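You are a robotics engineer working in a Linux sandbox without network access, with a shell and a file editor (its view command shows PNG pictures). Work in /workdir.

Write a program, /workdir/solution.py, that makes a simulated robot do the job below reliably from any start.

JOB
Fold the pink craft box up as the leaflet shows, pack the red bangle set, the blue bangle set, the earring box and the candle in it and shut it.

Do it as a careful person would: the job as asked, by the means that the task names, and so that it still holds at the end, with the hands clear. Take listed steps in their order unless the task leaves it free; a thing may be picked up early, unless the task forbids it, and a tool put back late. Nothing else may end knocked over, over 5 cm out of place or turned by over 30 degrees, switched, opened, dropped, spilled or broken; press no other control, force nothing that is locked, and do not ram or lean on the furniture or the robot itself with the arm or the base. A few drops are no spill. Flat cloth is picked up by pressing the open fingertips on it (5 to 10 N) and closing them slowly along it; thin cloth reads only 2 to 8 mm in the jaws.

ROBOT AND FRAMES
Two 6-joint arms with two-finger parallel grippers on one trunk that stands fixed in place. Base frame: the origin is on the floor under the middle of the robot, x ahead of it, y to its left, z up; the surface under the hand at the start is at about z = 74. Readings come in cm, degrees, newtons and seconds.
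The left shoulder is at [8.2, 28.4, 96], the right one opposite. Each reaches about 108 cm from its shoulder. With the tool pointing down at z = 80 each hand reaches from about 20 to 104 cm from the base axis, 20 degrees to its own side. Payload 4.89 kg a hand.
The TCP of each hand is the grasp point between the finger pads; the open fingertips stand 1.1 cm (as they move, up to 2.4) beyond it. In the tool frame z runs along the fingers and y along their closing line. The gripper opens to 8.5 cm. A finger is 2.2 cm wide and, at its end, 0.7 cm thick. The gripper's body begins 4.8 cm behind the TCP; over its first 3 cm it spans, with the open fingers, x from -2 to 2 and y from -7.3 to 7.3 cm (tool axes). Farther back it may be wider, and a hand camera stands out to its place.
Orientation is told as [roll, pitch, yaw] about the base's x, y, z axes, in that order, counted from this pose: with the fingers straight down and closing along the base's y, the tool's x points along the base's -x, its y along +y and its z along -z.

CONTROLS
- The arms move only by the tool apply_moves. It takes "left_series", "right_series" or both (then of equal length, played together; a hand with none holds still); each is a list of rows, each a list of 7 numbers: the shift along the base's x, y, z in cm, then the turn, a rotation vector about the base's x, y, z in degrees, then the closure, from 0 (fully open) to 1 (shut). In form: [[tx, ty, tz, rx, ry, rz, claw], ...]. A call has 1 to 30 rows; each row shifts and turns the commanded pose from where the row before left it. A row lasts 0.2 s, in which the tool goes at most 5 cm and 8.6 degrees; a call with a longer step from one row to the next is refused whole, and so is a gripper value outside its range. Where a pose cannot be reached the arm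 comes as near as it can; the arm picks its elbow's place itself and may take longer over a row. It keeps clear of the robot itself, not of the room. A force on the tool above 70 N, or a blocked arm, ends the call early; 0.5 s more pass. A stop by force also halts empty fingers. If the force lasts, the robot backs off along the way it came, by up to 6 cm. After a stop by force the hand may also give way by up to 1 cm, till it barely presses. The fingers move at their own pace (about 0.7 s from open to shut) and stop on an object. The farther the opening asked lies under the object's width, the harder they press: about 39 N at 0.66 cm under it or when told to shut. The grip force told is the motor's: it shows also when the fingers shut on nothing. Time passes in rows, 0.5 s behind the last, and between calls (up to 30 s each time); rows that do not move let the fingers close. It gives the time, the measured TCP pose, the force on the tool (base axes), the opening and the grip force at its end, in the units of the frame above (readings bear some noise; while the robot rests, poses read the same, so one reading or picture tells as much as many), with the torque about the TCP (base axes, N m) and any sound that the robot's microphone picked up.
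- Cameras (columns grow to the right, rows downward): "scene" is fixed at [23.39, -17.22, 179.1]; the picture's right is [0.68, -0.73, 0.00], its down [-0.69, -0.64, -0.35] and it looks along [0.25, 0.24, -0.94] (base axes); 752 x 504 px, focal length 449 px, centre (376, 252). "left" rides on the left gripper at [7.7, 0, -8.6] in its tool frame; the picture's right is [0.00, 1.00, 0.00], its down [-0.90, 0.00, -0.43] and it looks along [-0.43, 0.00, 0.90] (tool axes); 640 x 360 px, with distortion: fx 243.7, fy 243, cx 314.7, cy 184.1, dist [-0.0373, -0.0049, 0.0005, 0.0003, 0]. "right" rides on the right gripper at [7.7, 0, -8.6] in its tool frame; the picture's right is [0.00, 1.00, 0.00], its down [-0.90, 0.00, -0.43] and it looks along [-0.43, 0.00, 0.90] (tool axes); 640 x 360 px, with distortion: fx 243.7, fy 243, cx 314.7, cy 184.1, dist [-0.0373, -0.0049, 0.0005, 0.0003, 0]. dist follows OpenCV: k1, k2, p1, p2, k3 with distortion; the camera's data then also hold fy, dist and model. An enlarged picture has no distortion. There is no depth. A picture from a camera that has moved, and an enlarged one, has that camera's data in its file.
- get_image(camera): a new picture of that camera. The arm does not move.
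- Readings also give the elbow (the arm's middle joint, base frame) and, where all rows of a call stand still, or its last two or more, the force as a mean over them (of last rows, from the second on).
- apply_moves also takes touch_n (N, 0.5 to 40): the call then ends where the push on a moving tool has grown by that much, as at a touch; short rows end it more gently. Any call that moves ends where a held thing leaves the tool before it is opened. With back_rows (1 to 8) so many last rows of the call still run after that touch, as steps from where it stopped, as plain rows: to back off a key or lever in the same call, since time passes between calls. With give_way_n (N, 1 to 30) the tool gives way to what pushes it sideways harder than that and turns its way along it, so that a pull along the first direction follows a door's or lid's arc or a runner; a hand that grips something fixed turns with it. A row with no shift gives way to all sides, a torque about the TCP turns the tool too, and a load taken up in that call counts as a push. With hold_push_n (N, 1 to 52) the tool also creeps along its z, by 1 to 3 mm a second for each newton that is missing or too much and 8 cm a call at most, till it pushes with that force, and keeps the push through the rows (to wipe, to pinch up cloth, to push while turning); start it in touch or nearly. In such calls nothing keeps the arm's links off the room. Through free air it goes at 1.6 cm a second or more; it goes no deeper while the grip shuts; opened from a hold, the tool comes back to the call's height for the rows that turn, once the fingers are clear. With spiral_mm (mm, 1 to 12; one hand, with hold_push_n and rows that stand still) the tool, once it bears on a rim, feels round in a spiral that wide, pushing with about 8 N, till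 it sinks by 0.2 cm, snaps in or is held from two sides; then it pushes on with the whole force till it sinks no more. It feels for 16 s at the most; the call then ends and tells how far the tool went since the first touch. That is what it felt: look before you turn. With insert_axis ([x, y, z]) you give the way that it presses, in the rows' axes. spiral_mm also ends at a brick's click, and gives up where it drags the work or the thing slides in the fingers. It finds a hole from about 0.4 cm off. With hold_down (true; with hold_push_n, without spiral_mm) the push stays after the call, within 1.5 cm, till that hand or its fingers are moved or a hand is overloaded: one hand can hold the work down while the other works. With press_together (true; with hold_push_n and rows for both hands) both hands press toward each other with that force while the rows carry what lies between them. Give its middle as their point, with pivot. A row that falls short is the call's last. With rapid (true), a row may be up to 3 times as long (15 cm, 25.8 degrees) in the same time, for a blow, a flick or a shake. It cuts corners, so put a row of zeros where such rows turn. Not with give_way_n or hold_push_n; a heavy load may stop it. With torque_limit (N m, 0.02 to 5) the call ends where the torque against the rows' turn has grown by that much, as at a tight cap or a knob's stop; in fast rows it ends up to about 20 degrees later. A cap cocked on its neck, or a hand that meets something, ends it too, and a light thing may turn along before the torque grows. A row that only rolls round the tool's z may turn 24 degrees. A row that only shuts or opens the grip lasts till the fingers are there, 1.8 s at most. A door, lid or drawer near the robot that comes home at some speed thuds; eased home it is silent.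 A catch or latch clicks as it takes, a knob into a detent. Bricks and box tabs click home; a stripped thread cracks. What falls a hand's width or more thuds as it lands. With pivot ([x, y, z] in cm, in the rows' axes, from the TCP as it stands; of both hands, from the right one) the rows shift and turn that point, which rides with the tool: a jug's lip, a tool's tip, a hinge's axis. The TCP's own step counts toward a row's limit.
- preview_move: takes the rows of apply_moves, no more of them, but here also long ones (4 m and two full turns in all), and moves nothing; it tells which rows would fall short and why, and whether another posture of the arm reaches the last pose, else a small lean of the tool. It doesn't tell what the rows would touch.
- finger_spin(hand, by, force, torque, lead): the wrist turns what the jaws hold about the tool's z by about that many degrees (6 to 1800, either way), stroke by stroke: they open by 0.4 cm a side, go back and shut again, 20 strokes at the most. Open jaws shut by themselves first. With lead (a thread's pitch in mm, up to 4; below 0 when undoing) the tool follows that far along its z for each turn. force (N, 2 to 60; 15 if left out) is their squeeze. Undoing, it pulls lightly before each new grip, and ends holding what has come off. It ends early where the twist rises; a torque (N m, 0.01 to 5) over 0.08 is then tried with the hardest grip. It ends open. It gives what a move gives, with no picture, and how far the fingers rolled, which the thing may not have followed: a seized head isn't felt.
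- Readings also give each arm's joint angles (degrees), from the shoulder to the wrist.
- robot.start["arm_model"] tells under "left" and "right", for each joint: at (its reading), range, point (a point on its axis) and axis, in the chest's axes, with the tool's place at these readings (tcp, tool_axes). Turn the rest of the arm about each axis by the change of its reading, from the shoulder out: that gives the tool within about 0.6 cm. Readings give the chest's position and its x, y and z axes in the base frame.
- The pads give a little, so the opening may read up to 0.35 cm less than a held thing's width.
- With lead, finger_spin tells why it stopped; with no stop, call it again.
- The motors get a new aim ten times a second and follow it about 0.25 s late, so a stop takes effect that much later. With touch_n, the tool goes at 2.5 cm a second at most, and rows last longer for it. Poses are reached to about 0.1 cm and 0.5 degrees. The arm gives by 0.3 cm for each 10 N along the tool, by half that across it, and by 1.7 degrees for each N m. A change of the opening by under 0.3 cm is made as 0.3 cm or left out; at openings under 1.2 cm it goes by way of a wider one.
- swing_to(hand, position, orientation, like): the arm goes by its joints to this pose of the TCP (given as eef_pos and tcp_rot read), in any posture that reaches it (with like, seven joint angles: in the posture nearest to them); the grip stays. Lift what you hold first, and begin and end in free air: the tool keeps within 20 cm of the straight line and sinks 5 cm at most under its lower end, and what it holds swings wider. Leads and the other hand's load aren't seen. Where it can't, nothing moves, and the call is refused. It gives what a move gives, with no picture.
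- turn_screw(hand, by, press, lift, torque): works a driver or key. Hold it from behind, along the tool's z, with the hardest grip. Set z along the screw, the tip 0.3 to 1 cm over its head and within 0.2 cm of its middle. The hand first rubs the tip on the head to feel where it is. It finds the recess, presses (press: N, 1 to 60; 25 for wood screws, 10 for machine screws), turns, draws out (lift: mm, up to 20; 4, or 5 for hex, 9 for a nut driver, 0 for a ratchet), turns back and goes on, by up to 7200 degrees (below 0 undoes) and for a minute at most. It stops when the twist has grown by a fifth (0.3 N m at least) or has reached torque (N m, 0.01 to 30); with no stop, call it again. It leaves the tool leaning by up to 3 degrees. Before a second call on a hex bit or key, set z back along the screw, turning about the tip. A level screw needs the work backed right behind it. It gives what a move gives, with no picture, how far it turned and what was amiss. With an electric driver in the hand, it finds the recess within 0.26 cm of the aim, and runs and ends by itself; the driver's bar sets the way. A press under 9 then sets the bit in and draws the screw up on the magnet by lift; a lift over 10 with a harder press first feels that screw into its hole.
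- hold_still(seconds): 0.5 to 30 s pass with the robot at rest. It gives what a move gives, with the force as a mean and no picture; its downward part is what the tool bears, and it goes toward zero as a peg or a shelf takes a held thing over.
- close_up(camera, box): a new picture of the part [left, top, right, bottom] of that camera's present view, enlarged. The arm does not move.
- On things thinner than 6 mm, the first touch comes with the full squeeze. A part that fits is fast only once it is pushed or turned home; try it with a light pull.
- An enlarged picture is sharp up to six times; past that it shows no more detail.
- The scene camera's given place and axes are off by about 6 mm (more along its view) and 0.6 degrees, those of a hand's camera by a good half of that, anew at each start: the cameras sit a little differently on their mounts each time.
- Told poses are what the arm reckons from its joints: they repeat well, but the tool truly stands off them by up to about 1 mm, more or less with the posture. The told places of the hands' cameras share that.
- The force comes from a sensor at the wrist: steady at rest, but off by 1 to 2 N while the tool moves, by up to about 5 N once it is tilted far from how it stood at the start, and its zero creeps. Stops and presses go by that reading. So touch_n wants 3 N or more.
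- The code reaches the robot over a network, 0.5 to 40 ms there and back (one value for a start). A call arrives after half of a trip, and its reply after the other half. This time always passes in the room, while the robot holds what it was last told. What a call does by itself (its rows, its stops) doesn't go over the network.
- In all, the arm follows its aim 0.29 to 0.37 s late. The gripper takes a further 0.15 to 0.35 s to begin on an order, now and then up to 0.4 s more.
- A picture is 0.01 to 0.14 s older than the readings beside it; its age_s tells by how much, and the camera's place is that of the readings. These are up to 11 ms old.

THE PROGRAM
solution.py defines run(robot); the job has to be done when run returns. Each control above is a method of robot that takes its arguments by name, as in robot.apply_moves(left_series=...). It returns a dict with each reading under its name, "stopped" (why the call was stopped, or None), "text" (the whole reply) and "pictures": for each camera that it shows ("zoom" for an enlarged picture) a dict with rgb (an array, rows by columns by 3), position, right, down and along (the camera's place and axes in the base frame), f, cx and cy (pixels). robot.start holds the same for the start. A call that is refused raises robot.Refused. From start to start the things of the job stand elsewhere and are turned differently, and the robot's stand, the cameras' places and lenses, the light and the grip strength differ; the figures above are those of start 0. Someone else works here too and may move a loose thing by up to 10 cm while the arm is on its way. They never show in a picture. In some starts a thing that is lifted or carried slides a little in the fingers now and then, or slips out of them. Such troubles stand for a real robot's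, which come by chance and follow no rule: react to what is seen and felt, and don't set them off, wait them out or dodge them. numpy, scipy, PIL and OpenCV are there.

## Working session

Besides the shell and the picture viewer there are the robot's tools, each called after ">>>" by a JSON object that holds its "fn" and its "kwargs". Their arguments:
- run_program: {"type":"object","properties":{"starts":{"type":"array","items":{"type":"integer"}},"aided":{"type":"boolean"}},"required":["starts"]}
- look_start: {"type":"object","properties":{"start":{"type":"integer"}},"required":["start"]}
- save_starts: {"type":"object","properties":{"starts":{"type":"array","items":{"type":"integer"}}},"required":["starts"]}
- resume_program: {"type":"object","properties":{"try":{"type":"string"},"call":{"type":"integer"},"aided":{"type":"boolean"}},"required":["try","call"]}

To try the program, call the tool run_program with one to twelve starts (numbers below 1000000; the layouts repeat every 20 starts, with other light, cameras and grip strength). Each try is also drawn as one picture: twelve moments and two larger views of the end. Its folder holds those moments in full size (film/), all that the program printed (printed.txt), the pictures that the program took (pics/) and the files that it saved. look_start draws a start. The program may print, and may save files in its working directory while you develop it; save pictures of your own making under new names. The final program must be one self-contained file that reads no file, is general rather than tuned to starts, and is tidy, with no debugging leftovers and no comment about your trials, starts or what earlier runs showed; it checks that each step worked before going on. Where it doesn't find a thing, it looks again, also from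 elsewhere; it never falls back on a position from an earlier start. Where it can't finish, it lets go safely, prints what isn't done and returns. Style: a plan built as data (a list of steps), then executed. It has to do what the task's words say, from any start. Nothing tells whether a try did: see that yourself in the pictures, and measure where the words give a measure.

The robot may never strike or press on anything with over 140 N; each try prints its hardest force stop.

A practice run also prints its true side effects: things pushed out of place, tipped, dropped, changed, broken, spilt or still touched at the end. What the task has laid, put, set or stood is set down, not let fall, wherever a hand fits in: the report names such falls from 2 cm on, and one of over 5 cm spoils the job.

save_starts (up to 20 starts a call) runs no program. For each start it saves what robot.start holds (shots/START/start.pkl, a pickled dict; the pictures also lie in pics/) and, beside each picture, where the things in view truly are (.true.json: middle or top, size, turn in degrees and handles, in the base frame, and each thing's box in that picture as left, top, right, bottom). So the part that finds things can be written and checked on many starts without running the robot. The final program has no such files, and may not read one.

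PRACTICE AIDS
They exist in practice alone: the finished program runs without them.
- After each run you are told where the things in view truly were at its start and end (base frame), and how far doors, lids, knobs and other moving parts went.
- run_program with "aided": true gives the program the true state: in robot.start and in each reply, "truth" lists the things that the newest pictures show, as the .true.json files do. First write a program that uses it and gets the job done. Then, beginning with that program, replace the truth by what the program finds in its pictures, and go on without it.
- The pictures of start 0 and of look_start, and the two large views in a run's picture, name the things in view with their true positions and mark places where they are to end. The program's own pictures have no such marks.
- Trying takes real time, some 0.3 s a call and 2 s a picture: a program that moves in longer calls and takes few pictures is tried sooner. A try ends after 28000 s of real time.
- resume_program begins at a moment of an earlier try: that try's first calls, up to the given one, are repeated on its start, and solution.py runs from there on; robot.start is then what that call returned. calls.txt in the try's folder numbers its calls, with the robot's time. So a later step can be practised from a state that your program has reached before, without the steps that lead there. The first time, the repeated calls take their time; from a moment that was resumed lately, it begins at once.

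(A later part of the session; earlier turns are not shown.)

>>> {"fn": "run_program", "kwargs": {"starts": [100,101,102,103,104,105,106,107,108,109]}}

```text
start 100: the program ran to its end; ended at 627 s after 322 calls; force stops 0; side effects: none; picture: runs/069_start100/film.png
truly, at the start (base frame, cm): pink craft box middle [41.4, 5.4, 74.1], turned -72.0 degrees; bangle set middle [53.5, 28.6, 74.9], turned 114.0 degrees; pink craft box inside top [41.6, 5.4, 74.3], turned -72.0 degrees; bangle set middle [36.6, -12.6, 74.9], turned -1.0 degrees; earring box middle [40.6, 27.3, 74.9], turned -37.0 degrees; candle middle [33.3, -24.7, 74.9], turned 20.0 degrees; pearl coil middle [50.6, -33.4, 74.5], turned 170.0 degrees; pink craft box left lid wing middle [56.1, 20.1, 74.1], turned to 0.0 degrees (shut 90.0, open 0.0); medallion leaflet middle [71.7, -56.0, 87.3], turned -90.0 degrees; pearl coil middle [50.6, -40.0, 74.5], turned -80.0 degrees; pink craft box left back ear middle [47.0, 18.2, 74.1], turned to 0.0 degrees (shut 90.0, open 0.0); craft box leaflet middle [79.9, 5.0, 87.3], turned -90.0 degrees; pearl coil middle [44.0, -33.4, 74.5], turned 40.0 degrees; pink craft box lid middle [58.8, 11.1, 74.1], turned to 0.0 degrees (shut 90.0, open 0.0); pink craft box lid flap middle [66.8, 13.8, 74.1], turned to 0.0 degrees (shut 90.0, open 0.0); pink craft box right lid wing middle [62.0, 2.3, 74.1], turned to 0.0 degrees (shut 90.0, open 0.0)
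truly, at the end (base frame, cm): pink craft box middle [38.1, 4.5, 74.1], turned -73.0 degrees; pink craft box inside top [38.2, 4.6, 74.3], turned -73.0 degrees; pearl coil middle [44.0, -33.4, 74.5], turned 40.0 degrees; pearl coil middle [37.4, -33.4, 74.5], turned 110.0 degrees; pearl coil middle [44.0, -40.0, 74.5], turned -150.0 degrees; pearl coil middle [37.4, -40.0, 74.5], turned 5.0 degrees; pearl coil middle [50.6, -33.4, 74.5], turned 170.0 degrees; pearl coil middle [50.6, -40.0, 74.5], turned -80.0 degrees; pearl coil middle [30.8, -33.4, 74.5], turned -50.0 degrees; pearl coil middle [30.8, -40.0, 74.5], turned 80.0 degrees; pink craft box left side middle [35.6, 12.3, 76.4], turned to 89.6 degrees (shut 90.0, open 0.0); pink craft box left lid wing middle [36.3, 11.9, 76.6], turned to 93.7 degrees (shut 90.0, open 0.0); gluing board middle [41.8, -53.0, 75.5], turned -90.0 degrees; pink craft box back wall middle [45.0, 6.7, 76.4], turned to 87.7 degrees (shut 90.0, open 0.0); pink craft box lid middle [38.7, 4.7, 78.3], turned to 95.1 degrees (shut 90.0, open 0.0); pink craft box left front ear middle [30.0, 7.5, 76.4], turned to 89.6 degrees (shut 90.0, open 0.0)
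truly, parts that move: pink craft box left lid wing turns from 90 (shut) to 0 (open) degrees: 0 at the start, 0 to 172 on the way, 93.7 at the end; pink craft box left back ear turns from 90 (shut) to 0 (open) degrees: 0 at the start, -9.6 to 154.7 on the way, 89.4 at the end; pink craft box lid turns from 90 (shut) to 0 (open) degrees: 0 at the start, -0.8 to 95.1 on the way, 95.1 at the end; pink craft box lid flap turns from 90 (shut) to 0 (open) degrees: 0 at the start, -0.8 to 113.8 on the way, 84.6 at the end; pink craft box right lid wing turns from 90 (shut) to 0 (open) degrees: 0 at the start, 0 to 171.1 on the way, 92.7 at the end; pink craft box left side turns from 90 (shut) to 0 (open) degrees: 0 at the start, 0 to 139.3 on the way, 89.6 at the end; pink craft box left front ear turns from 90 (shut) to 0 (open) degrees: -0 at the start, -9.6 to 126.2 on the way, 89.6 at the end; pink craft box back wall turns from 90 (shut) to 0 (open) degrees: -0 at the start, -0.8 to 91.1 on the way, 87.7 at the end
The box is folded, packed and shut.

start 101: the program ran to its end; ended at 636 s after 329 calls; force stops 0; side effects: none; picture: runs/069_start101/film.png
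truly, at the start (base frame, cm): pink craft box middle [52.0, -4.5, 74.1], turned -52.0 degrees; bangle set middle [34.7, 10.6, 74.9], turned -149.0 degrees; pink craft box inside top [52.1, -4.4, 74.3], turned -52.0 degrees; bangle set middle [74.4, -8.1, 74.9], turned -34.0 degrees; earring box middle [47.0, 18.8, 74.9], turned 150.0 degrees; candle middle [67.8, -16.0, 74.9], turned 177.0 degrees; pink craft box left lid wing middle [60.7, 14.4, 74.1], turned to 0.0 degrees (shut 90.0, open 0.0); pink craft box right front ear middle [50.9, -18.7, 74.1], turned to -0.0 degrees (shut 90.0, open 0.0); craft box leaflet middle [84.8, 28.2, 87.3], turned -45.0 degrees; pink craft box right side middle [58.5, -12.7, 74.1], turned to 0.0 degrees (shut 90.0, open 0.0); pink craft box left back ear middle [52.9, 9.4, 74.1], turned to 0.0 degrees (shut 90.0, open 0.0); pink craft box lid flap middle [73.0, 12.1, 74.1], turned to 0.0 degrees (shut 90.0, open 0.0); pink craft box right back ear middle [65.8, -6.9, 74.1], turned to 0.0 degrees (shut 90.0, open 0.0); pink craft box front wall middle [44.6, -10.4, 74.1], turned to -0.0 degrees (shut 90.0, open 0.0); pink craft box wall top middle [42.6, -12.0, 74.1], turned to -0.0 degrees (shut 90.0, open 0.0); pearl coil middle [77.2, -33.7, 74.5], turned -5.0 degrees
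truly, at the end (base frame, cm): pink craft box middle [48.3, -6.2, 74.1], turned -53.0 degrees; pink craft box inside top [48.4, -6.1, 74.3], turned -53.0 degrees; pink craft box wall top middle [42.8, -10.3, 78.7], turned to 90.1 degrees (shut 90.0, open 0.0); pink craft box front wall middle [42.5, -10.5, 76.4], turned to 89.3 degrees (shut 90.0, open 0.0); pink craft box inner wall middle [43.1, -10.1, 76.4], turned to 89.0 degrees (shut 90.0, open 0.0); pink craft box right side middle [53.2, -12.7, 76.4], turned to 89.4 degrees (shut 90.0, open 0.0); pink craft box lid flap middle [43.4, -9.9, 76.2], turned to 87.2 degrees (shut 90.0, open 0.0); pink craft box lid middle [48.7, -5.9, 78.3], turned to 92.9 degrees (shut 90.0, open 0.0); pink craft box left front ear middle [39.6, -6.1, 76.4], turned to 89.6 degrees (shut 90.0, open 0.0); pink craft box left side middle [43.4, 0.3, 76.4], turned to 89.4 degrees (shut 90.0, open 0.0); pink craft box left lid wing middle [44.0, 0.0, 76.6], turned to 93.9 degrees (shut 90.0, open 0.0); pink craft box back wall middle [54.0, -1.9, 76.4], turned to 89.9 degrees (shut 90.0, open 0.0); pearl coil middle [77.2, -33.7, 74.5], turned -5.0 degrees; craft box leaflet middle [84.8, 28.2, 87.3], turned -45.0 degrees
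truly, parts that move: pink craft box left lid wing turns from 90 (shut) to 0 (open) degrees: 0 at the start, 0 to 172 on the way, 93.9 at the end; pink craft box right front ear turns from 90 (shut) to 0 (open) degrees: -0 at the start, -6.5 to 124.7 on the way, 89.6 at the end; pink craft box right side turns from 90 (shut) to 0 (open) degrees: 0 at the start, 0 to 137.9 on the way, 89.4 at the end; pink craft box left back ear turns from 90 (shut) to 0 (open) degrees: 0 at the start, -10.8 to 155.6 on the way, 89.6 at the end; pink craft box lid flap turns from 90 (shut) to 0 (open) degrees: 0 at the start, 0 to 113.4 on the way, 87.2 at the end; pink craft box right back ear turns from 90 (shut) to 0 (open) degrees: 0 at the start, -6.4 to 152 on the way, 89.6 at the end; pink craft box front wall turns from 90 (shut) to 0 (open) degrees: -0 at the start, -0.1 to 90.8 on the way, 89.3 at the end; pink craft box wall top turns from 90 (shut) to 0 (open) degrees: -0 at the start, -0 to 93.5 on the way, 90.1 at the end
The box is folded, packed and shut.

start 102: the program ran to its end; ended at 628 s after 318 calls; force stops 0; side effects: none; picture: runs/069_start102/film.png
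truly, at the start (base frame, cm): pink craft box middle [47.1, -2.3, 74.1], turned -128.0 degrees; bangle set middle [45.7, 22.4, 74.9], turned 160.0 degrees; pink craft box inside top [47.2, -2.4, 74.3], turned -128.0 degrees; bangle set middle [44.4, -27.5, 74.9], turned -148.0 degrees; earring box middle [61.8, 18.8, 74.9], turned 164.0 degrees; candle middle [35.4, -22.1, 74.9], turned -21.0 degrees; pearl coil middle [60.6, -38.4, 74.5], turned 170.0 degrees; pearl coil middle [60.6, -45.0, 74.5], turned -80.0 degrees; medallion leaflet middle [81.7, -61.0, 87.3], turned -90.0 degrees; pearl coil middle [54.0, -38.4, 74.5], turned 40.0 degrees; pearl coil middle [54.0, -45.0, 74.5], turned -150.0 degrees; pearl coil middle [47.4, -38.4, 74.5], turned 110.0 degrees; craft box leaflet middle [86.0, 4.0, 87.3], turned -80.0 degrees; pearl coil middle [47.4, -45.0, 74.5], turned 5.0 degrees; gluing board middle [51.8, -58.0, 75.5], turned -90.0 degrees; pink craft box left side middle [53.5, 5.9, 74.1], turned to 0.0 degrees (shut 90.0, open 0.0)
truly, at the end (base frame, cm): pearl coil middle [40.8, -38.4, 74.5], turned -50.0 degrees; pearl coil middle [47.4, -38.4, 74.5], turned 110.0 degrees; pearl coil middle [40.8, -45.0, 74.5], turned 80.0 degrees; pearl coil middle [54.0, -38.4, 74.5], turned 40.0 degrees; pearl coil middle [47.4, -45.0, 74.5], turned 5.0 degrees; pearl coil middle [54.0, -45.0, 74.5], turned -150.0 degrees; pearl coil middle [60.6, -38.4, 74.5], turned 170.0 degrees; pearl coil middle [60.6, -45.0, 74.5], turned -80.0 degrees; pink craft box right side middle [39.8, -6.2, 76.4], turned to 89.4 degrees (shut 90.0, open 0.0); pink craft box right lid wing middle [40.4, -5.9, 76.6], turned to 94.1 degrees (shut 90.0, open 0.0); pink craft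 box wall top middle [39.4, 4.5, 78.7], turned to 89.9 degrees (shut 90.0, open 0.0); pink craft box left side middle [49.8, 6.7, 76.4], turned to 89.5 degrees (shut 90.0, open 0.0); gluing board middle [51.8, -58.0, 75.5], turned -90.0 degrees; pink craft box front wall middle [39.1, 4.7, 76.4], turned to 89.3 degrees (shut 90.0, open 0.0); pink craft box inner wall middle [39.7, 4.2, 76.4], turned to 89.2 degrees (shut 90.0, open 0.0); pink craft box back wall middle [50.4, -4.1, 76.4], turned to 89.8 degrees (shut 90.0, open 0.0)
truly, parts that move: pink craft box left side turns from 90 (shut) to 0 (open) degrees: 0 at the start, 0 to 138.1 on the way, 89.5 at the end; pink craft box left front ear turns from 90 (shut) to 0 (open) degrees: -0 at the start, -7.1 to 128.5 on the way, 89.6 at the end; pink craft box inner wall turns from 90 (shut) to 0 (open) degrees: 0 at the start, 0 to 137.6 on the way, 89.2 at the end; pink craft box wall top turns from 90 (shut) to 0 (open) degrees: -0 at the start, -0 to 93.8 on the way, 89.9 at the end; pink craft box front wall turns from 90 (shut) to 0 (open) degrees: -0 at the start, -0.1 to 90.7 on the way, 89.3 at the end; pink craft box right back ear turns from 90 (shut) to 0 (open) degrees: 0 at the start, -10.3 to 153.7 on the way, 89.5 at the end; pink craft box right lid wing turns from 90 (shut) to 0 (open) degrees: 0 at the start, 0 to 172 on the way, 94.1 at the end; pink craft box left back ear turns from 90 (shut) to 0 (open) degrees: 0 at the start, -7 to 153.5 on the way, 89.6 at the end
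The box is folded, packed and shut.

start 103: the program ran to its end; ended at 614 s after 323 calls; force stops 0; side effects: none; picture: runs/069_start103/film.png
truly, at the start (base frame, cm): pink craft box middle [38.8, 6.6, 74.1], turned -105.0 degrees; bangle set middle [34.2, 27.6, 74.9], turned -141.0 degrees; pink craft box inside top [39.0, 6.5, 74.3], turned -105.0 degrees; bangle set middle [44.4, -16.6, 74.9], turned -22.0 degrees; earring box middle [60.4, 20.3, 74.9], turned 67.0 degrees; candle middle [32.7, -16.4, 74.9], turned -57.0 degrees; pink craft box right lid wing middle [54.3, -7.3, 74.1], turned to 0.0 degrees (shut 90.0, open 0.0); pearl coil middle [55.6, -33.4, 74.5], turned 170.0 degrees; pink craft box lid flap middle [64.7, -0.4, 74.1], turned to 0.0 degrees (shut 90.0, open 0.0); pearl coil middle [49.0, -33.4, 74.5], turned 40.0 degrees; pink craft box lid middle [56.5, 1.8, 74.1], turned to -0.0 degrees (shut 90.0, open 0.0); pink craft box right back ear middle [45.2, -5.9, 74.1], turned to 0.0 degrees (shut 90.0, open 0.0); pearl coil middle [55.6, -40.0, 74.5], turned -80.0 degrees; craft box leaflet middle [84.3, 3.4, 87.3], turned -92.0 degrees; pearl coil middle [42.4, -33.4, 74.5], turned 110.0 degrees; pearl coil middle [49.0, -40.0, 74.5], turned -150.0 degrees
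truly, at the end (base frame, cm): pearl coil middle [42.4, -33.4, 74.5], turned 110.0 degrees; pearl coil middle [35.8, -33.4, 74.5], turned -50.0 degrees; pearl coil middle [42.4, -40.0, 74.5], turned 5.0 degrees; pearl coil middle [49.0, -33.4, 74.5], turned 40.0 degrees; pearl coil middle [35.8, -40.0, 74.5], turned 80.0 degrees; pearl coil middle [49.0, -40.0, 74.5], turned -150.0 degrees; pearl coil middle [55.6, -33.4, 74.5], turned 170.0 degrees; pearl coil middle [55.6, -40.0, 74.5], turned -80.0 degrees; pink craft box left side middle [37.7, 15.4, 76.4], turned to 90.0 degrees (shut 90.0, open 0.0); pink craft box left lid wing middle [38.1, 14.7, 76.6], turned to 94.0 degrees (shut 90.0, open 0.0); gluing board middle [46.8, -53.0, 75.5], turned -90.0 degrees; pink craft box lid middle [36.5, 7.3, 78.3], turned to 95.4 degrees (shut 90.0, open 0.0); pink craft box wall top middle [29.1, 9.1, 78.7], turned to 90.3 degrees (shut 90.0, open 0.0); pink craft box lid flap middle [29.9, 8.9, 76.2], turned to 84.2 degrees (shut 90.0, open 0.0); pink craft box front wall middle [28.8, 9.1, 76.4], turned to 89.4 degrees (shut 90.0, open 0.0); pink craft box back wall middle [42.8, 5.7, 76.4], turned to 87.4 degrees (shut 90.0, open 0.0)
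truly, parts that move: pink craft box right lid wing turns from 90 (shut) to 0 (open) degrees: 0 at the start, 0 to 172 on the way, 93.7 at the end; pink craft box lid flap turns from 90 (shut) to 0 (open) degrees: 0 at the start, 0 to 113.8 on the way, 84.2 at the end; pink craft box lid turns from 90 (shut) to 0 (open) degrees: -0 at the start, -0.1 to 95.4 on the way, 95.4 at the end; pink craft box right back ear turns from 90 (shut) to 0 (open) degrees: 0 at the start, -7.4 to 154.7 on the way, 89.4 at the end; pink craft box left side turns from 90 (shut) to 0 (open) degrees: 0 at the start, 0 to 139 on the way, 90 at the end; pink craft box left front ear turns from 90 (shut) to 0 (open) degrees: -0 at the start, -8.8 to 125.8 on the way, 89.6 at the end; pink craft box left back ear turns from 90 (shut) to 0 (open) degrees: 0 at the start, -8.8 to 153.9 on the way, 89.4 at the end; pink craft box back wall turns from 90 (shut) to 0 (open) degrees: -0 at the start, -0.6 to 91 on the way, 87.4 at the end
The box is folded, packed and shut.

start 104: the program ran to its end; ended at 618 s after 311 calls; force stops 0; side effects: none; picture: runs/069_start104/film.png
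truly, at the start (base frame, cm): pink craft box middle [50.6, -0.8, 74.1], turned -45.0 degrees; bangle set middle [42.3, 19.9, 74.9], turned 179.0 degrees; pink craft box inside top [50.7, -0.7, 74.3], turned -45.0 degrees; bangle set middle [72.3, -14.0, 74.9], turned -83.0 degrees; earring box middle [49.4, 27.4, 74.9], turned -57.0 degrees; candle middle [64.6, -27.2, 74.9], turned -176.0 degrees; pink craft box right front ear middle [51.2, -15.0, 74.1], turned to -0.0 degrees (shut 90.0, open 0.0); pink craft box right side middle [58.0, -8.2, 74.1], turned to 0.0 degrees (shut 90.0, open 0.0); pink craft box left lid wing middle [56.9, 19.0, 74.1], turned to 0.0 degrees (shut 90.0, open 0.0); pink craft box front wall middle [44.0, -7.6, 74.1], turned to -0.0 degrees (shut 90.0, open 0.0); pink craft box wall top middle [42.1, -9.4, 74.1], turned to -0.0 degrees (shut 90.0, open 0.0); pink craft box inner wall middle [40.4, -11.2, 74.1], turned to -0.0 degrees (shut 90.0, open 0.0); craft box leaflet middle [84.2, 28.7, 87.3], turned -45.0 degrees; pink craft box right back ear middle [64.6, -1.5, 74.1], turned to 0.0 degrees (shut 90.0, open 0.0); pink craft box lid flap middle [69.4, 18.2, 74.1], turned to 0.0 degrees (shut 90.0, open 0.0); pink craft box lid middle [63.4, 12.2, 74.1], turned to -0.0 degrees (shut 90.0, open 0.0)
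truly, at the end (base frame, cm): pink craft box middle [48.5, -3.9, 74.1], turned -46.0 degrees; pink craft box wall top middle [43.6, -8.7, 78.6], turned to 91.4 degrees (shut 90.0, open 0.0); pink craft box front wall middle [43.3, -8.9, 76.4], turned to 89.4 degrees (shut 90.0, open 0.0); pink craft box inner wall middle [43.9, -8.4, 76.4], turned to 87.7 degrees (shut 90.0, open 0.0); pink craft box right side middle [54.2, -9.8, 76.4], turned to 89.7 degrees (shut 90.0, open 0.0); pink craft box right lid wing middle [54.2, -9.0, 76.6], turned to 93.8 degrees (shut 90.0, open 0.0); pink craft box lid middle [49.0, -3.4, 78.3], turned to 95.4 degrees (shut 90.0, open 0.0); pink craft box left side middle [42.8, 1.9, 76.4], turned to 90.2 degrees (shut 90.0, open 0.0); pink craft box back wall middle [53.7, 1.1, 76.4], turned to 87.4 degrees (shut 90.0, open 0.0); pearl coil middle [77.2, -33.7, 74.5], turned -5.0 degrees; craft box leaflet middle [84.2, 28.7, 87.3], turned -45.0 degrees
truly, parts that move: pink craft box right front ear turns from 90 (shut) to 0 (open) degrees: -0 at the start, -7.7 to 126 on the way, 89.6 at the end; pink craft box right side turns from 90 (shut) to 0 (open) degrees: 0 at the start, 0 to 138.4 on the way, 89.7 at the end; pink craft box left lid wing turns from 90 (shut) to 0 (open) degrees: 0 at the start, 0 to 172 on the way, 94.4 at the end; pink craft box front wall turns from 90 (shut) to 0 (open) degrees: -0 at the start, -0.1 to 90.8 on the way, 89.4 at the end; pink craft box wall top turns from 90 (shut) to 0 (open) degrees: -0 at the start, -0 to 95.1 on the way, 91.4 at the end; pink craft box inner wall turns from 90 (shut) to 0 (open) degrees: -0 at the start, -0.1 to 137.2 on the way, 87.7 at the end; pink craft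 box right back ear turns from 90 (shut) to 0 (open) degrees: 0 at the start, -7.7 to 153.6 on the way, 89.9 at the end; pink craft box lid flap turns from 90 (shut) to 0 (open) degrees: 0 at the start, 0 to 113.1 on the way, 84.2 at the end
The box is folded, packed and shut.

start 105: the program ran to its end; ended at 598 s after 312 calls; force stops 0; side effects: none; picture: runs/069_start105/film.png
truly, at the start (base frame, cm): pink craft box middle [49.8, -9.0, 74.1], turned -87.0 degrees; bangle set middle [35.6, 11.1, 74.9], turned -89.0 degrees; pink craft box inside top [50.0, -9.0, 74.3], turned -87.0 degrees; bangle set middle [57.1, -31.7, 74.9], turned 58.0 degrees; earring box middle [67.0, 12.1, 74.9], turned -125.0 degrees; candle middle [45.9, -32.7, 74.9], turned 6.0 degrees; pearl coil middle [47.4, -48.4, 74.5], turned 110.0 degrees; pearl coil middle [54.0, -48.4, 74.5], turned 40.0 degrees; pearl coil middle [40.8, -48.4, 74.5], turned -50.0 degrees; pink craft box right side middle [50.4, -19.4, 74.1], turned to 0.0 degrees (shut 90.0, open 0.0); pink craft box right front ear middle [40.8, -20.0, 74.1], turned to -0.0 degrees (shut 90.0, open 0.0); pearl coil middle [60.6, -48.4, 74.5], turned 170.0 degrees; pearl coil middle [47.4, -55.0, 74.5], turned 5.0 degrees; pink craft box right back ear middle [59.8, -18.8, 74.1], turned to 0.0 degrees (shut 90.0, open 0.0); pearl coil middle [54.0, -55.0, 74.5], turned -150.0 degrees; pearl coil middle [40.8, -55.0, 74.5], turned 80.0 degrees
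truly, at the end (base frame, cm): pink craft box right side middle [47.4, -17.9, 76.4], turned to 89.6 degrees (shut 90.0, open 0.0); pink craft box right lid wing middle [47.9, -17.3, 76.6], turned to 93.8 degrees (shut 90.0, open 0.0); pearl coil middle [40.8, -48.4, 74.5], turned -50.0 degrees; pearl coil middle [47.4, -48.4, 74.5], turned 110.0 degrees; pink craft box wall top middle [39.9, -10.4, 78.7], turned to 90.5 degrees (shut 90.0, open 0.0); pearl coil middle [54.0, -48.4, 74.5], turned 40.0 degrees; pink craft box lid middle [47.4, -9.7, 78.3], turned to 95.1 degrees (shut 90.0, open 0.0); pink craft box front wall middle [39.5, -10.4, 76.4], turned to 89.4 degrees (shut 90.0, open 0.0); pearl coil middle [40.8, -55.0, 74.5], turned 80.0 degrees; pearl coil middle [47.4, -55.0, 74.5], turned 5.0 degrees; pearl coil middle [60.6, -48.4, 74.5], turned 170.0 degrees; pearl coil middle [54.0, -55.0, 74.5], turned -150.0 degrees; pink craft box back wall middle [53.9, -9.1, 76.4], turned to 87.7 degrees (shut 90.0, open 0.0); pearl coil middle [60.6, -55.0, 74.5], turned -80.0 degrees; pink craft box left side middle [45.9, -1.6, 76.4], turned to 89.6 degrees (shut 90.0, open 0.0); gluing board middle [51.8, -68.0, 75.5], turned -90.0 degrees
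truly, parts that move: pink craft box right side turns from 90 (shut) to 0 (open) degrees: 0 at the start, 0 to 139.3 on the way, 89.6 at the end; pink craft box right front ear turns from 90 (shut) to 0 (open) degrees: -0 at the start, -9.7 to 125.9 on the way, 89.6 at the end; pink craft box right back ear turns from 90 (shut) to 0 (open) degrees: 0 at the start, -9.6 to 154.9 on the way, 89.4 at the end; pink craft box front wall turns from 90 (shut) to 0 (open) degrees: -0 at the start, -0.1 to 90.8 on the way, 89.4 at the end; pink craft box wall top turns from 90 (shut) to 0 (open) degrees: -0 at the start, -0 to 93.8 on the way, 90.5 at the end; pink craft box left back ear turns from 90 (shut) to 0 (open) degrees: 0 at the start, -10.5 to 155.1 on the way, 89.4 at the end; pink craft box left side turns from 90 (shut) to 0 (open) degrees: 0 at the start, 0 to 139.8 on the way, 89.6 at the end; pink craft box back wall turns from 90 (shut) to 0 (open) degrees: -0 at the start, -0.6 to 91.1 on the way, 87.7 at the end
The box is folded, packed and shut.

start 106: the program ran to its end; ended at 618 s after 310 calls; force stops 0; side effects: none; picture: runs/069_start106/film.png
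truly, at the start (base frame, cm): pink craft box middle [42.7, 1.1, 74.1], turned -58.0 degrees; bangle set middle [30.5, 17.1, 74.9], turned 176.0 degrees; pink craft box inside top [42.8, 1.2, 74.3], turned -58.0 degrees; bangle set middle [54.0, -20.2, 74.9], turned -69.0 degrees; earring box middle [32.8, 27.9, 74.9], turned -161.0 degrees; candle middle [39.4, -20.7, 74.9], turned -65.0 degrees; pink craft box left lid wing middle [53.6, 18.9, 74.1], turned to 0.0 degrees (shut 90.0, open 0.0); pink craft box lid flap middle [65.5, 15.2, 74.1], turned to 0.0 degrees (shut 90.0, open 0.0); pearl coil middle [55.6, -33.4, 74.5], turned 170.0 degrees; pink craft box lid middle [58.3, 10.7, 74.1], turned to 0.0 degrees (shut 90.0, open 0.0); pearl coil middle [49.0, -33.4, 74.5], turned 40.0 degrees; pink craft box left back ear middle [45.2, 14.9, 74.1], turned to 0.0 degrees (shut 90.0, open 0.0); pearl coil middle [55.6, -40.0, 74.5], turned -80.0 degrees; pearl coil middle [42.4, -33.4, 74.5], turned 110.0 degrees; pearl coil middle [49.0, -40.0, 74.5], turned -150.0 degrees; pink craft box right side middle [48.2, -7.8, 74.1], turned to 0.0 degrees (shut 90.0, open 0.0)
truly, at the end (base frame, cm): pink craft box middle [39.8, -1.3, 74.1], turned -58.0 degrees; pink craft box inside top [39.9, -1.2, 74.3], turned -58.0 degrees; pearl coil middle [42.4, -33.4, 74.5], turned 110.0 degrees; pearl coil middle [35.8, -33.4, 74.5], turned -50.0 degrees; pearl coil middle [42.4, -40.0, 74.5], turned 5.0 degrees; pearl coil middle [49.0, -33.4, 74.5], turned 40.0 degrees; pearl coil middle [35.8, -40.0, 74.5], turned 80.0 degrees; pearl coil middle [49.0, -40.0, 74.5], turned -150.0 degrees; pearl coil middle [55.6, -33.4, 74.5], turned 170.0 degrees; pearl coil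 middle [55.6, -40.0, 74.5], turned -80.0 degrees; gluing board middle [46.8, -53.0, 75.5], turned -90.0 degrees; pink craft box right side middle [44.1, -8.3, 76.4], turned to 89.4 degrees (shut 90.0, open 0.0); pink craft box wall top middle [34.0, -4.9, 78.6], turned to 90.8 degrees (shut 90.0, open 0.0); pink craft box left side middle [35.5, 5.6, 76.4], turned to 89.7 degrees (shut 90.0, open 0.0); pink craft box left lid wing middle [36.1, 5.3, 76.6], turned to 94.3 degrees (shut 90.0, open 0.0); pink craft box front wall middle [33.7, -5.1, 76.4], turned to 89.4 degrees (shut 90.0, open 0.0)
truly, parts that move: pink craft box left lid wing turns from 90 (shut) to 0 (open) degrees: 0 at the start, 0 to 172 on the way, 94.3 at the end; pink craft box lid flap turns from 90 (shut) to 0 (open) degrees: 0 at the start, 0 to 113.4 on the way, 87.1 at the end; pink craft box lid turns from 90 (shut) to 0 (open) degrees: 0 at the start, -0.3 to 93 on the way, 93 at the end; pink craft box left back ear turns from 90 (shut) to 0 (open) degrees: 0 at the start, -8.1 to 154 on the way, 89.5 at the end; pink craft box right side turns from 90 (shut) to 0 (open) degrees: 0 at the start, 0 to 139.5 on the way, 89.4 at the end; pink craft box left side turns from 90 (shut) to 0 (open) degrees: 0 at the start, 0 to 138.5 on the way, 89.7 at the end; pink craft box back wall turns from 90 (shut) to 0 (open) degrees: -0 at the start, -0.9 to 91.1 on the way, 89.6 at the end; pink craft box front wall turns from 90 (shut) to 0 (open) degrees: -0 at the start, -0.1 to 90.8 on the way, 89.4 at the end
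The box is folded, packed and shut.

start 107: the program ran to its end; ended at 613 s after 323 calls; force stops 0; side effects: none; picture: runs/069_start107/film.png
truly, at the start (base frame, cm): pink craft box middle [38.2, 10.6, 74.1], turned -92.0 degrees; bangle set middle [30.7, 28.5, 74.9], turned -72.0 degrees; pink craft box inside top [38.4, 10.6, 74.3], turned -92.0 degrees; bangle set middle [50.8, -7.8, 74.9], turned -13.0 degrees; earring box middle [39.4, 33.0, 74.9], turned -44.0 degrees; candle middle [54.6, -17.5, 74.9], turned 8.0 degrees; pink craft box right lid wing middle [56.5, 0.6, 74.1], turned to 0.0 degrees (shut 90.0, open 0.0); pink craft box left lid wing middle [57.1, 19.4, 74.1], turned to 0.0 degrees (shut 90.0, open 0.0); craft box leaflet middle [79.9, 10.0, 87.3], turned -90.0 degrees; pink craft box right back ear middle [47.2, -0.1, 74.1], turned to 0.0 degrees (shut 90.0, open 0.0); pink craft box left back ear middle [47.9, 20.7, 74.1], turned to 0.0 degrees (shut 90.0, open 0.0); pink craft box lid flap middle [65.0, 9.7, 74.1], turned to 0.0 degrees (shut 90.0, open 0.0); pearl coil middle [50.6, -28.4, 74.5], turned 170.0 degrees; pink craft box lid middle [56.5, 10.0, 74.1], turned to 0.0 degrees (shut 90.0, open 0.0); pearl coil middle [44.0, -28.4, 74.5], turned 40.0 degrees; pink craft box back wall middle [47.6, 10.3, 74.1], turned to -0.0 degrees (shut 90.0, open 0.0)
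truly, at the end (base frame, cm): pearl coil middle [44.0, -35.0, 74.5], turned -150.0 degrees; pearl coil middle [44.0, -28.4, 74.5], turned 40.0 degrees; pearl coil middle [37.4, -35.0, 74.5], turned 5.0 degrees; pearl coil middle [37.4, -28.4, 74.5], turned 110.0 degrees; pearl coil middle [50.6, -35.0, 74.5], turned -80.0 degrees; pearl coil middle [50.6, -28.4, 74.5], turned 170.0 degrees; pearl coil middle [30.8, -35.0, 74.5], turned 80.0 degrees; pink craft box left side middle [35.1, 19.5, 76.4], turned to 89.9 degrees (shut 90.0, open 0.0); pearl coil middle [30.8, -28.4, 74.5], turned -50.0 degrees; pink craft box left lid wing middle [35.6, 18.9, 76.6], turned to 94.6 degrees (shut 90.0, open 0.0); gluing board middle [41.8, -48.0, 75.5], turned -90.0 degrees; pink craft box lid middle [35.3, 11.3, 78.3], turned to 95.4 degrees (shut 90.0, open 0.0); pink craft box back wall middle [41.9, 10.9, 76.4], turned to 87.4 degrees (shut 90.0, open 0.0); pink craft box wall top middle [27.8, 11.7, 78.7], turned to 90.0 degrees (shut 90.0, open 0.0); pink craft box lid flap middle [28.6, 11.7, 76.2], turned to 84.2 degrees (shut 90.0, open 0.0); pink craft box front wall middle [27.5, 11.7, 76.4], turned to 89.4 degrees (shut 90.0, open 0.0)
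truly, parts that move: pink craft box right lid wing turns from 90 (shut) to 0 (open) degrees: 0 at the start, 0 to 172 on the way, 94.4 at the end; pink craft box left lid wing turns from 90 (shut) to 0 (open) degrees: 0 at the start, 0 to 172 on the way, 94.6 at the end; pink craft box right back ear turns from 90 (shut) to 0 (open) degrees: 0 at the start, -10.2 to 154 on the way, 89.4 at the end; pink craft box left back ear turns from 90 (shut) to 0 (open) degrees: 0 at the start, -12.6 to 152.1 on the way, 89.4 at the end; pink craft box lid flap turns from 90 (shut) to 0 (open) degrees: 0 at the start, 0 to 112.8 on the way, 84.2 at the end; pink craft box lid turns from 90 (shut) to 0 (open) degrees: 0 at the start, -0.6 to 95.4 on the way, 95.4 at the end; pink craft box back wall turns from 90 (shut) to 0 (open) degrees: -0 at the start, -0.4 to 91.1 on the way, 87.4 at the end; pink craft box left side turns from 90 (shut) to 0 (open) degrees: 0 at the start, 0 to 140.7 on the way, 89.9 at the end
The box is folded, packed and shut.

start 108: the program ran to its end; ended at 622 s after 311 calls; force stops 0; side effects: none; picture: runs/069_start108/film.png
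truly, at the start (base frame, cm): pink craft box middle [50.9, 10.3, 74.1], turned -86.0 degrees; bangle set middle [47.6, 31.0, 74.9], turned 11.0 degrees; pink craft box inside top [51.0, 10.4, 74.3], turned -86.0 degrees; bangle set middle [51.0, -10.2, 74.9], turned 130.0 degrees; earring box middle [56.7, 30.5, 74.9], turned 18.0 degrees; candle middle [49.3, -20.7, 74.9], turned -143.0 degrees; pearl coil middle [60.6, -28.4, 74.5], turned 170.0 degrees; pearl coil middle [54.0, -28.4, 74.5], turned 40.0 degrees; pink craft box right back ear middle [60.9, 0.6, 74.1], turned to 0.0 degrees (shut 90.0, open 0.0); pink craft box right lid wing middle [70.1, 2.3, 74.1], turned to 0.0 degrees (shut 90.0, open 0.0); pearl coil middle [60.6, -35.0, 74.5], turned -80.0 degrees; pink craft box right side middle [51.6, 0.0, 74.1], turned to 0.0 degrees (shut 90.0, open 0.0); pearl coil middle [47.4, -28.4, 74.5], turned 110.0 degrees; pearl coil middle [54.0, -35.0, 74.5], turned -150.0 degrees; pink craft box left back ear middle [59.5, 21.4, 74.1], turned to 0.0 degrees (shut 90.0, open 0.0); pink craft box left lid wing middle [68.8, 21.0, 74.1], turned to 0.0 degrees (shut 90.0, open 0.0)
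truly, at the end (base frame, cm): pink craft box middle [47.5, 10.2, 74.1], turned -85.0 degrees; pink craft box inside top [47.6, 10.2, 74.3], turned -85.0 degrees; pearl coil middle [40.8, -35.0, 74.5], turned 80.0 degrees; pearl coil middle [40.8, -28.4, 74.5], turned -50.0 degrees; pearl coil middle [47.4, -35.0, 74.5], turned 5.0 degrees; pearl coil middle [47.4, -28.4, 74.5], turned 110.0 degrees; pearl coil middle [54.0, -35.0, 74.5], turned -150.0 degrees; pink craft box left side middle [46.7, 18.3, 76.4], turned to 89.7 degrees (shut 90.0, open 0.0); pearl coil middle [54.0, -28.4, 74.5], turned 40.0 degrees; pink craft box left front ear middle [40.2, 14.8, 76.4], turned to 89.6 degrees (shut 90.0, open 0.0); gluing board middle [51.8, -48.0, 75.5], turned -90.0 degrees; pearl coil middle [60.6, -35.0, 74.5], turned -80.0 degrees; pearl coil middle [60.6, -28.4, 74.5], turned 170.0 degrees; pink craft box wall top middle [40.6, 9.5, 78.6], turned to 91.5 degrees (shut 90.0, open 0.0); pink craft box lid middle [48.0, 10.2, 78.3], turned to 93.5 degrees (shut 90.0, open 0.0); pink craft box inner wall middle [41.0, 9.6, 76.4], turned to 87.6 degrees (shut 90.0, open 0.0)
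truly, parts that move: pink craft box right back ear turns from 90 (shut) to 0 (open) degrees: 0 at the start, -11.3 to 154.6 on the way, 89.5 at the end; pink craft box right lid wing turns from 90 (shut) to 0 (open) degrees: 0 at the start, 0 to 172 on the way, 93.9 at the end; pink craft box right side turns from 90 (shut) to 0 (open) degrees: 0 at the start, 0 to 140.1 on the way, 89.5 at the end; pink craft box left back ear turns from 90 (shut) to 0 (open) degrees: 0 at the start, -11.6 to 154.3 on the way, 89.5 at the end; pink craft box left lid wing turns from 90 (shut) to 0 (open) degrees: 0 at the start, 0 to 172 on the way, 94.3 at the end; pink craft box left front ear turns from 90 (shut) to 0 (open) degrees: -0 at the start, -11.6 to 125.6 on the way, 89.6 at the end; pink craft box left side turns from 90 (shut) to 0 (open) degrees: 0 at the start, 0 to 140.3 on the way, 89.7 at the end; pink craft box front wall turns from 90 (shut) to 0 (open) degrees: -0 at the start, -0 to 90.6 on the way, 89.4 at the end
The box is folded, packed and shut.

start 109: the program ran to its end; ended at 642 s after 318 calls; force stops 0; side effects: none; picture: runs/069_start109/film.png
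truly, at the start (base frame, cm): pink craft box middle [45.6, -1.5, 74.1], turned -73.0 degrees; bangle set middle [33.3, 15.7, 74.9], turned 16.0 degrees; pink craft box inside top [45.7, -1.4, 74.3], turned -73.0 degrees; bangle set middle [57.4, -24.8, 74.9], turned -82.0 degrees; earring box middle [62.2, 21.2, 74.9], turned -14.0 degrees; candle middle [44.2, -23.0, 74.9], turned 147.0 degrees; pink craft box left back ear middle [51.5, 11.2, 74.1], turned to 0.0 degrees (shut 90.0, open 0.0); pink craft box left lid wing middle [60.6, 13.0, 74.1], turned to 0.0 degrees (shut 90.0, open 0.0); pearl coil middle [55.6, -43.4, 74.5], turned 170.0 degrees; pink craft box left side middle [42.5, 8.5, 74.1], turned to 0.0 degrees (shut 90.0, open 0.0); pink craft box back wall middle [54.6, 1.3, 74.1], turned to -0.0 degrees (shut 90.0, open 0.0); pink craft box lid middle [63.1, 3.9, 74.1], turned to 0.0 degrees (shut 90.0, open 0.0); pearl coil middle [55.6, -50.0, 74.5], turned -80.0 degrees; pink craft box lid flap middle [71.2, 6.4, 74.1], turned to 0.0 degrees (shut 90.0, open 0.0); pearl coil middle [49.0, -43.4, 74.5], turned 40.0 degrees; craft box leaflet middle [84.5, -5.5, 87.3], turned -88.0 degrees
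truly, at the end (base frame, cm): pink craft box inside top [42.3, -2.9, 74.3], turned -73.0 degrees; pearl coil middle [42.4, -43.4, 74.5], turned 110.0 degrees; pearl coil middle [35.8, -43.4, 74.5], turned -50.0 degrees; pearl coil middle [49.0, -43.4, 74.5], turned 40.0 degrees; pearl coil middle [42.4, -50.0, 74.5], turned 5.0 degrees; pearl coil middle [55.6, -43.4, 74.5], turned 170.0 degrees; pearl coil middle [35.8, -50.0, 74.5], turned 80.0 degrees; pearl coil middle [49.0, -50.0, 74.5], turned -150.0 degrees; pink craft box right side middle [44.6, -10.8, 76.4], turned to 89.9 degrees (shut 90.0, open 0.0); pink craft box right lid wing middle [44.7, -10.1, 76.6], turned to 93.9 degrees (shut 90.0, open 0.0); pearl coil middle [55.6, -50.0, 74.5], turned -80.0 degrees; pink craft box wall top middle [35.6, -5.0, 78.6], turned to 90.7 degrees (shut 90.0, open 0.0); pink craft box left side middle [39.8, 4.8, 76.4], turned to 89.4 degrees (shut 90.0, open 0.0); pink craft box left lid wing middle [40.2, 4.5, 76.6], turned to 87.6 degrees (shut 90.0, open 0.0); pink craft box front wall middle [35.3, -5.1, 76.4], turned to 89.4 degrees (shut 90.0, open 0.0); pink craft box inner wall middle [36.0, -4.9, 76.4], turned to 88.5 degrees (shut 90.0, open 0.0)
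truly, parts that move: pink craft box left back ear turns from 90 (shut) to 0 (open) degrees: 0 at the start, -8.1 to 154.3 on the way, 89.7 at the end; pink craft box left lid wing turns from 90 (shut) to 0 (open) degrees: 0 at the start, 0 to 170.6 on the way, 87.6 at the end; pink craft box left side turns from 90 (shut) to 0 (open) degrees: 0 at the start, 0 to 138.6 on the way, 89.4 at the end; pink craft box back wall turns from 90 (shut) to 0 (open) degrees: -0 at the start, -0.5 to 91.1 on the way, 90.3 at the end; pink craft box lid turns from 90 (shut) to 0 (open) degrees: 0 at the start, -0.2 to 92.9 on the way, 92.9 at the end; pink craft box lid flap turns from 90 (shut) to 0 (open) degrees: 0 at the start, -0.3 to 111.3 on the way, 87.2 at the end; pink craft box left front ear turns from 90 (shut) to 0 (open) degrees: -0 at the start, -8.2 to 126.9 on the way, 89.6 at the end; pink craft box right front ear turns from 90 (shut) to 0 (open) degrees: -0 at the start, -8.1 to 126.9 on the way, 89.6 at the end
The box is folded, packed and shut.
```

View /workdir/runs/069_start109/film.png

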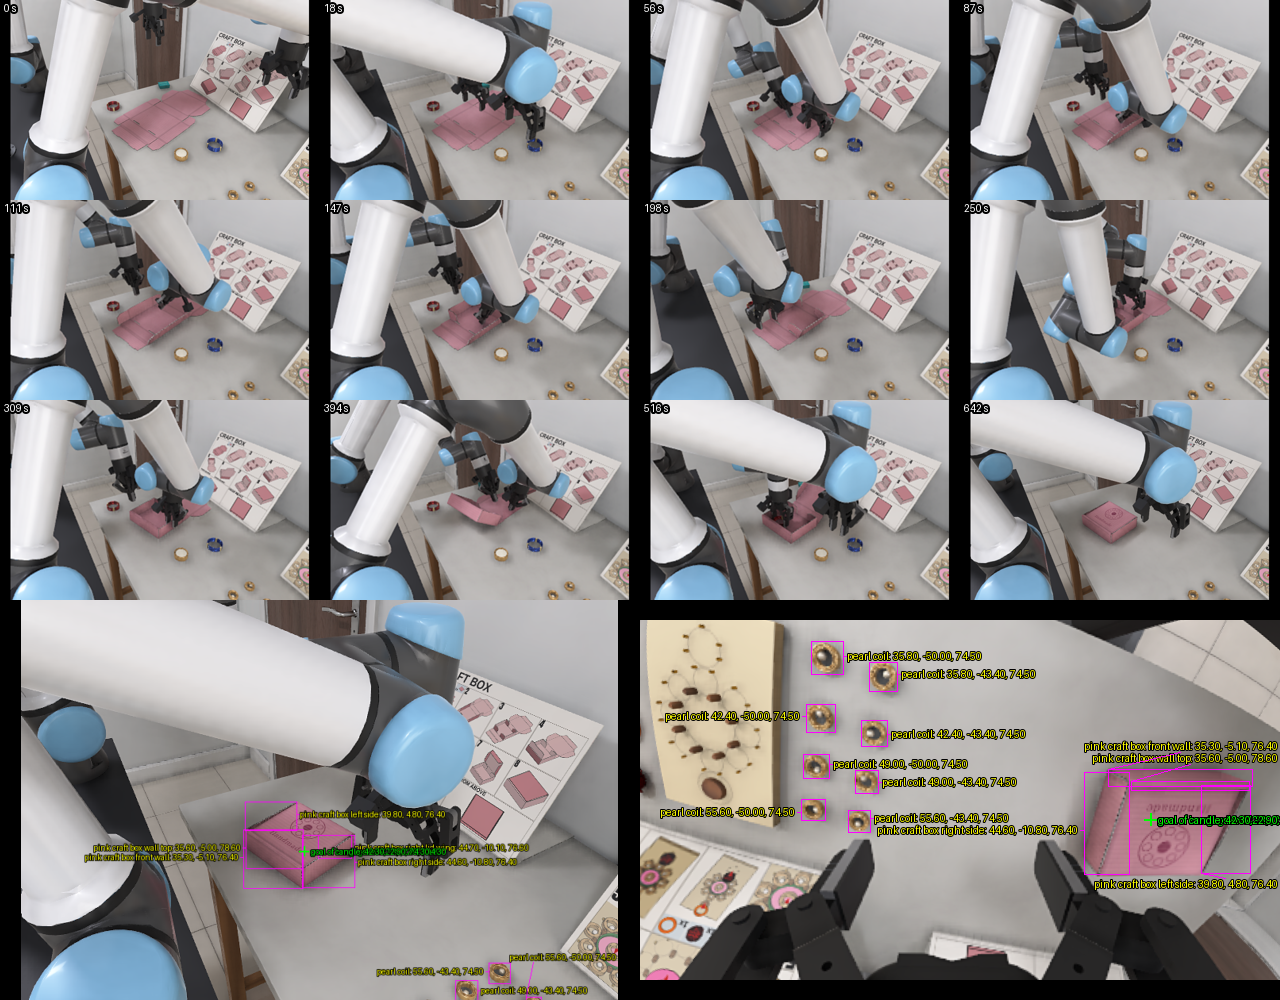

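```bash
cd /workdir && ls runs/069_start109 runs/069_start109/film && ls runs/069_start109/pics | tail -8 && for i in 100 101 102 103 104 105 106 107 108 109; do cat runs/069_start$i/printed.txt; done
```

```text
runs/069_start109:
calls.txt
film
film.png
pics
printed.txt
solution.py

runs/069_start109/film:
00_0s.png
01_18s.png
02_56s.png
03_87s.png
04_111s.png
05_147s.png
06_198s.png
07_250s.png
08_309s.png
09_394s.png
10_516s.png
11_642s.png
346_left.json
346_left.png
347_right.json
347_right.png
360_left.json
360_left.png
361_right.json
361_right.png
The box is folded, packed and shut.
The box is folded, packed and shut.
The box is folded, packed and shut.
The box is folded, packed and shut.
The box is folded, packed and shut.
The box is folded, packed and shut.
The box is folded, packed and shut.
The box is folded, packed and shut.
The box is folded, packed and shut.
The box is folded, packed and shut.
```

```bash
cd /workdir && ls runs/069_start109/pics/*.png | tail -24 | xargs -n1 basename | tr '\n' ' '; tail -50 runs/069_start109/calls.txt | cut -c1-110
```

```text
288_left.png 290_right.png 297_left.png 298_right.png 299_right.png 304_right.png 307_left.png 314_left.png 315_right.png 316_left.png 321_left.png 323_right.png 331_left.png 332_right.png 333_right.png 338_right.png 340_right.png 341_right.png 342_right.png 343_right.png 346_left.png 347_right.png 360_left.png 361_right.png 269 555.5 s apply_moves
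270 560.8 s apply_moves
271 560.8 s get_image
272 560.8 s get_image
273 561.0 s get_image
274 562.0 s apply_moves
275 566.3 s apply_moves
276 567.8 s apply_moves
277 569.1 s apply_moves
278 569.1 s get_image
279 571.5 s apply_moves
280 571.5 s get_image
281 573.1 s apply_moves
282 574.6 s apply_moves
283 577.2 s apply_moves
284 578.5 s apply_moves
285 581.8 s apply_moves
286 583.9 s apply_moves
287 583.9 s get_image
288 584.0 s get_image
289 584.2 s get_image
290 585.1 s apply_moves
291 589.5 s apply_moves
292 591.2 s apply_moves
293 592.5 s apply_moves
294 592.5 s get_image
295 594.2 s apply_moves
296 594.2 s get_image
297 594.4 s get_image
298 594.5 s get_image
299 594.7 s get_image
300 598.5 s apply_moves
301 600.2 s apply_moves
302 600.2 s get_image
303 600.2 s get_image
304 602.5 s apply_moves
305 606.9 s apply_moves
306 613.6 s apply_moves
307 615.5 s apply_moves
308 620.0 s apply_moves
309 622.4 s apply_moves
310 625.5 s apply_moves
311 629.0 s apply_moves
312 633.2 s apply_moves
313 634.1 s apply_moves
314 635.9 s apply_moves
315 635.9 s get_image
316 635.9 s get_image
317 640.2 s apply_moves
318 642.5 s apply_moves
```

```bash
cd /workdir && cat > dev/sheet.py <<'E'
import sys,glob,cv2,numpy as np
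run=sys.argv[1]; tiles=[]
for d in sorted(glob.glob(f'runs/{run}_start*')):
    P=sorted(glob.glob(d+'/pics/*.png'))
    ims=[cv2.imread(P[-5]),cv2.imread(sorted(glob.glob(d+'/film/*.png'))[-1])]
    a=cv2.resize(ims[0],(400,225)); h,w=ims[1].shape[:2]; b=cv2.resize(ims[1],(int(w*225/h),225))
    t=np.hstack([a,b]); cv2.putText(t,d.split('start')[1],(4,22),0,.8,(0,255,255),2); tiles.append(t)
tiles+= [0*tiles[0]]*(len(tiles)%2)
cv2.imwrite(f'/tmp/sheet{run}.png',np.vstack([np.hstack(tiles[i:i+2]) for i in range(0,len(tiles),2)]))
E
python dev/sheet.py 069
```

```text
(no output)
```

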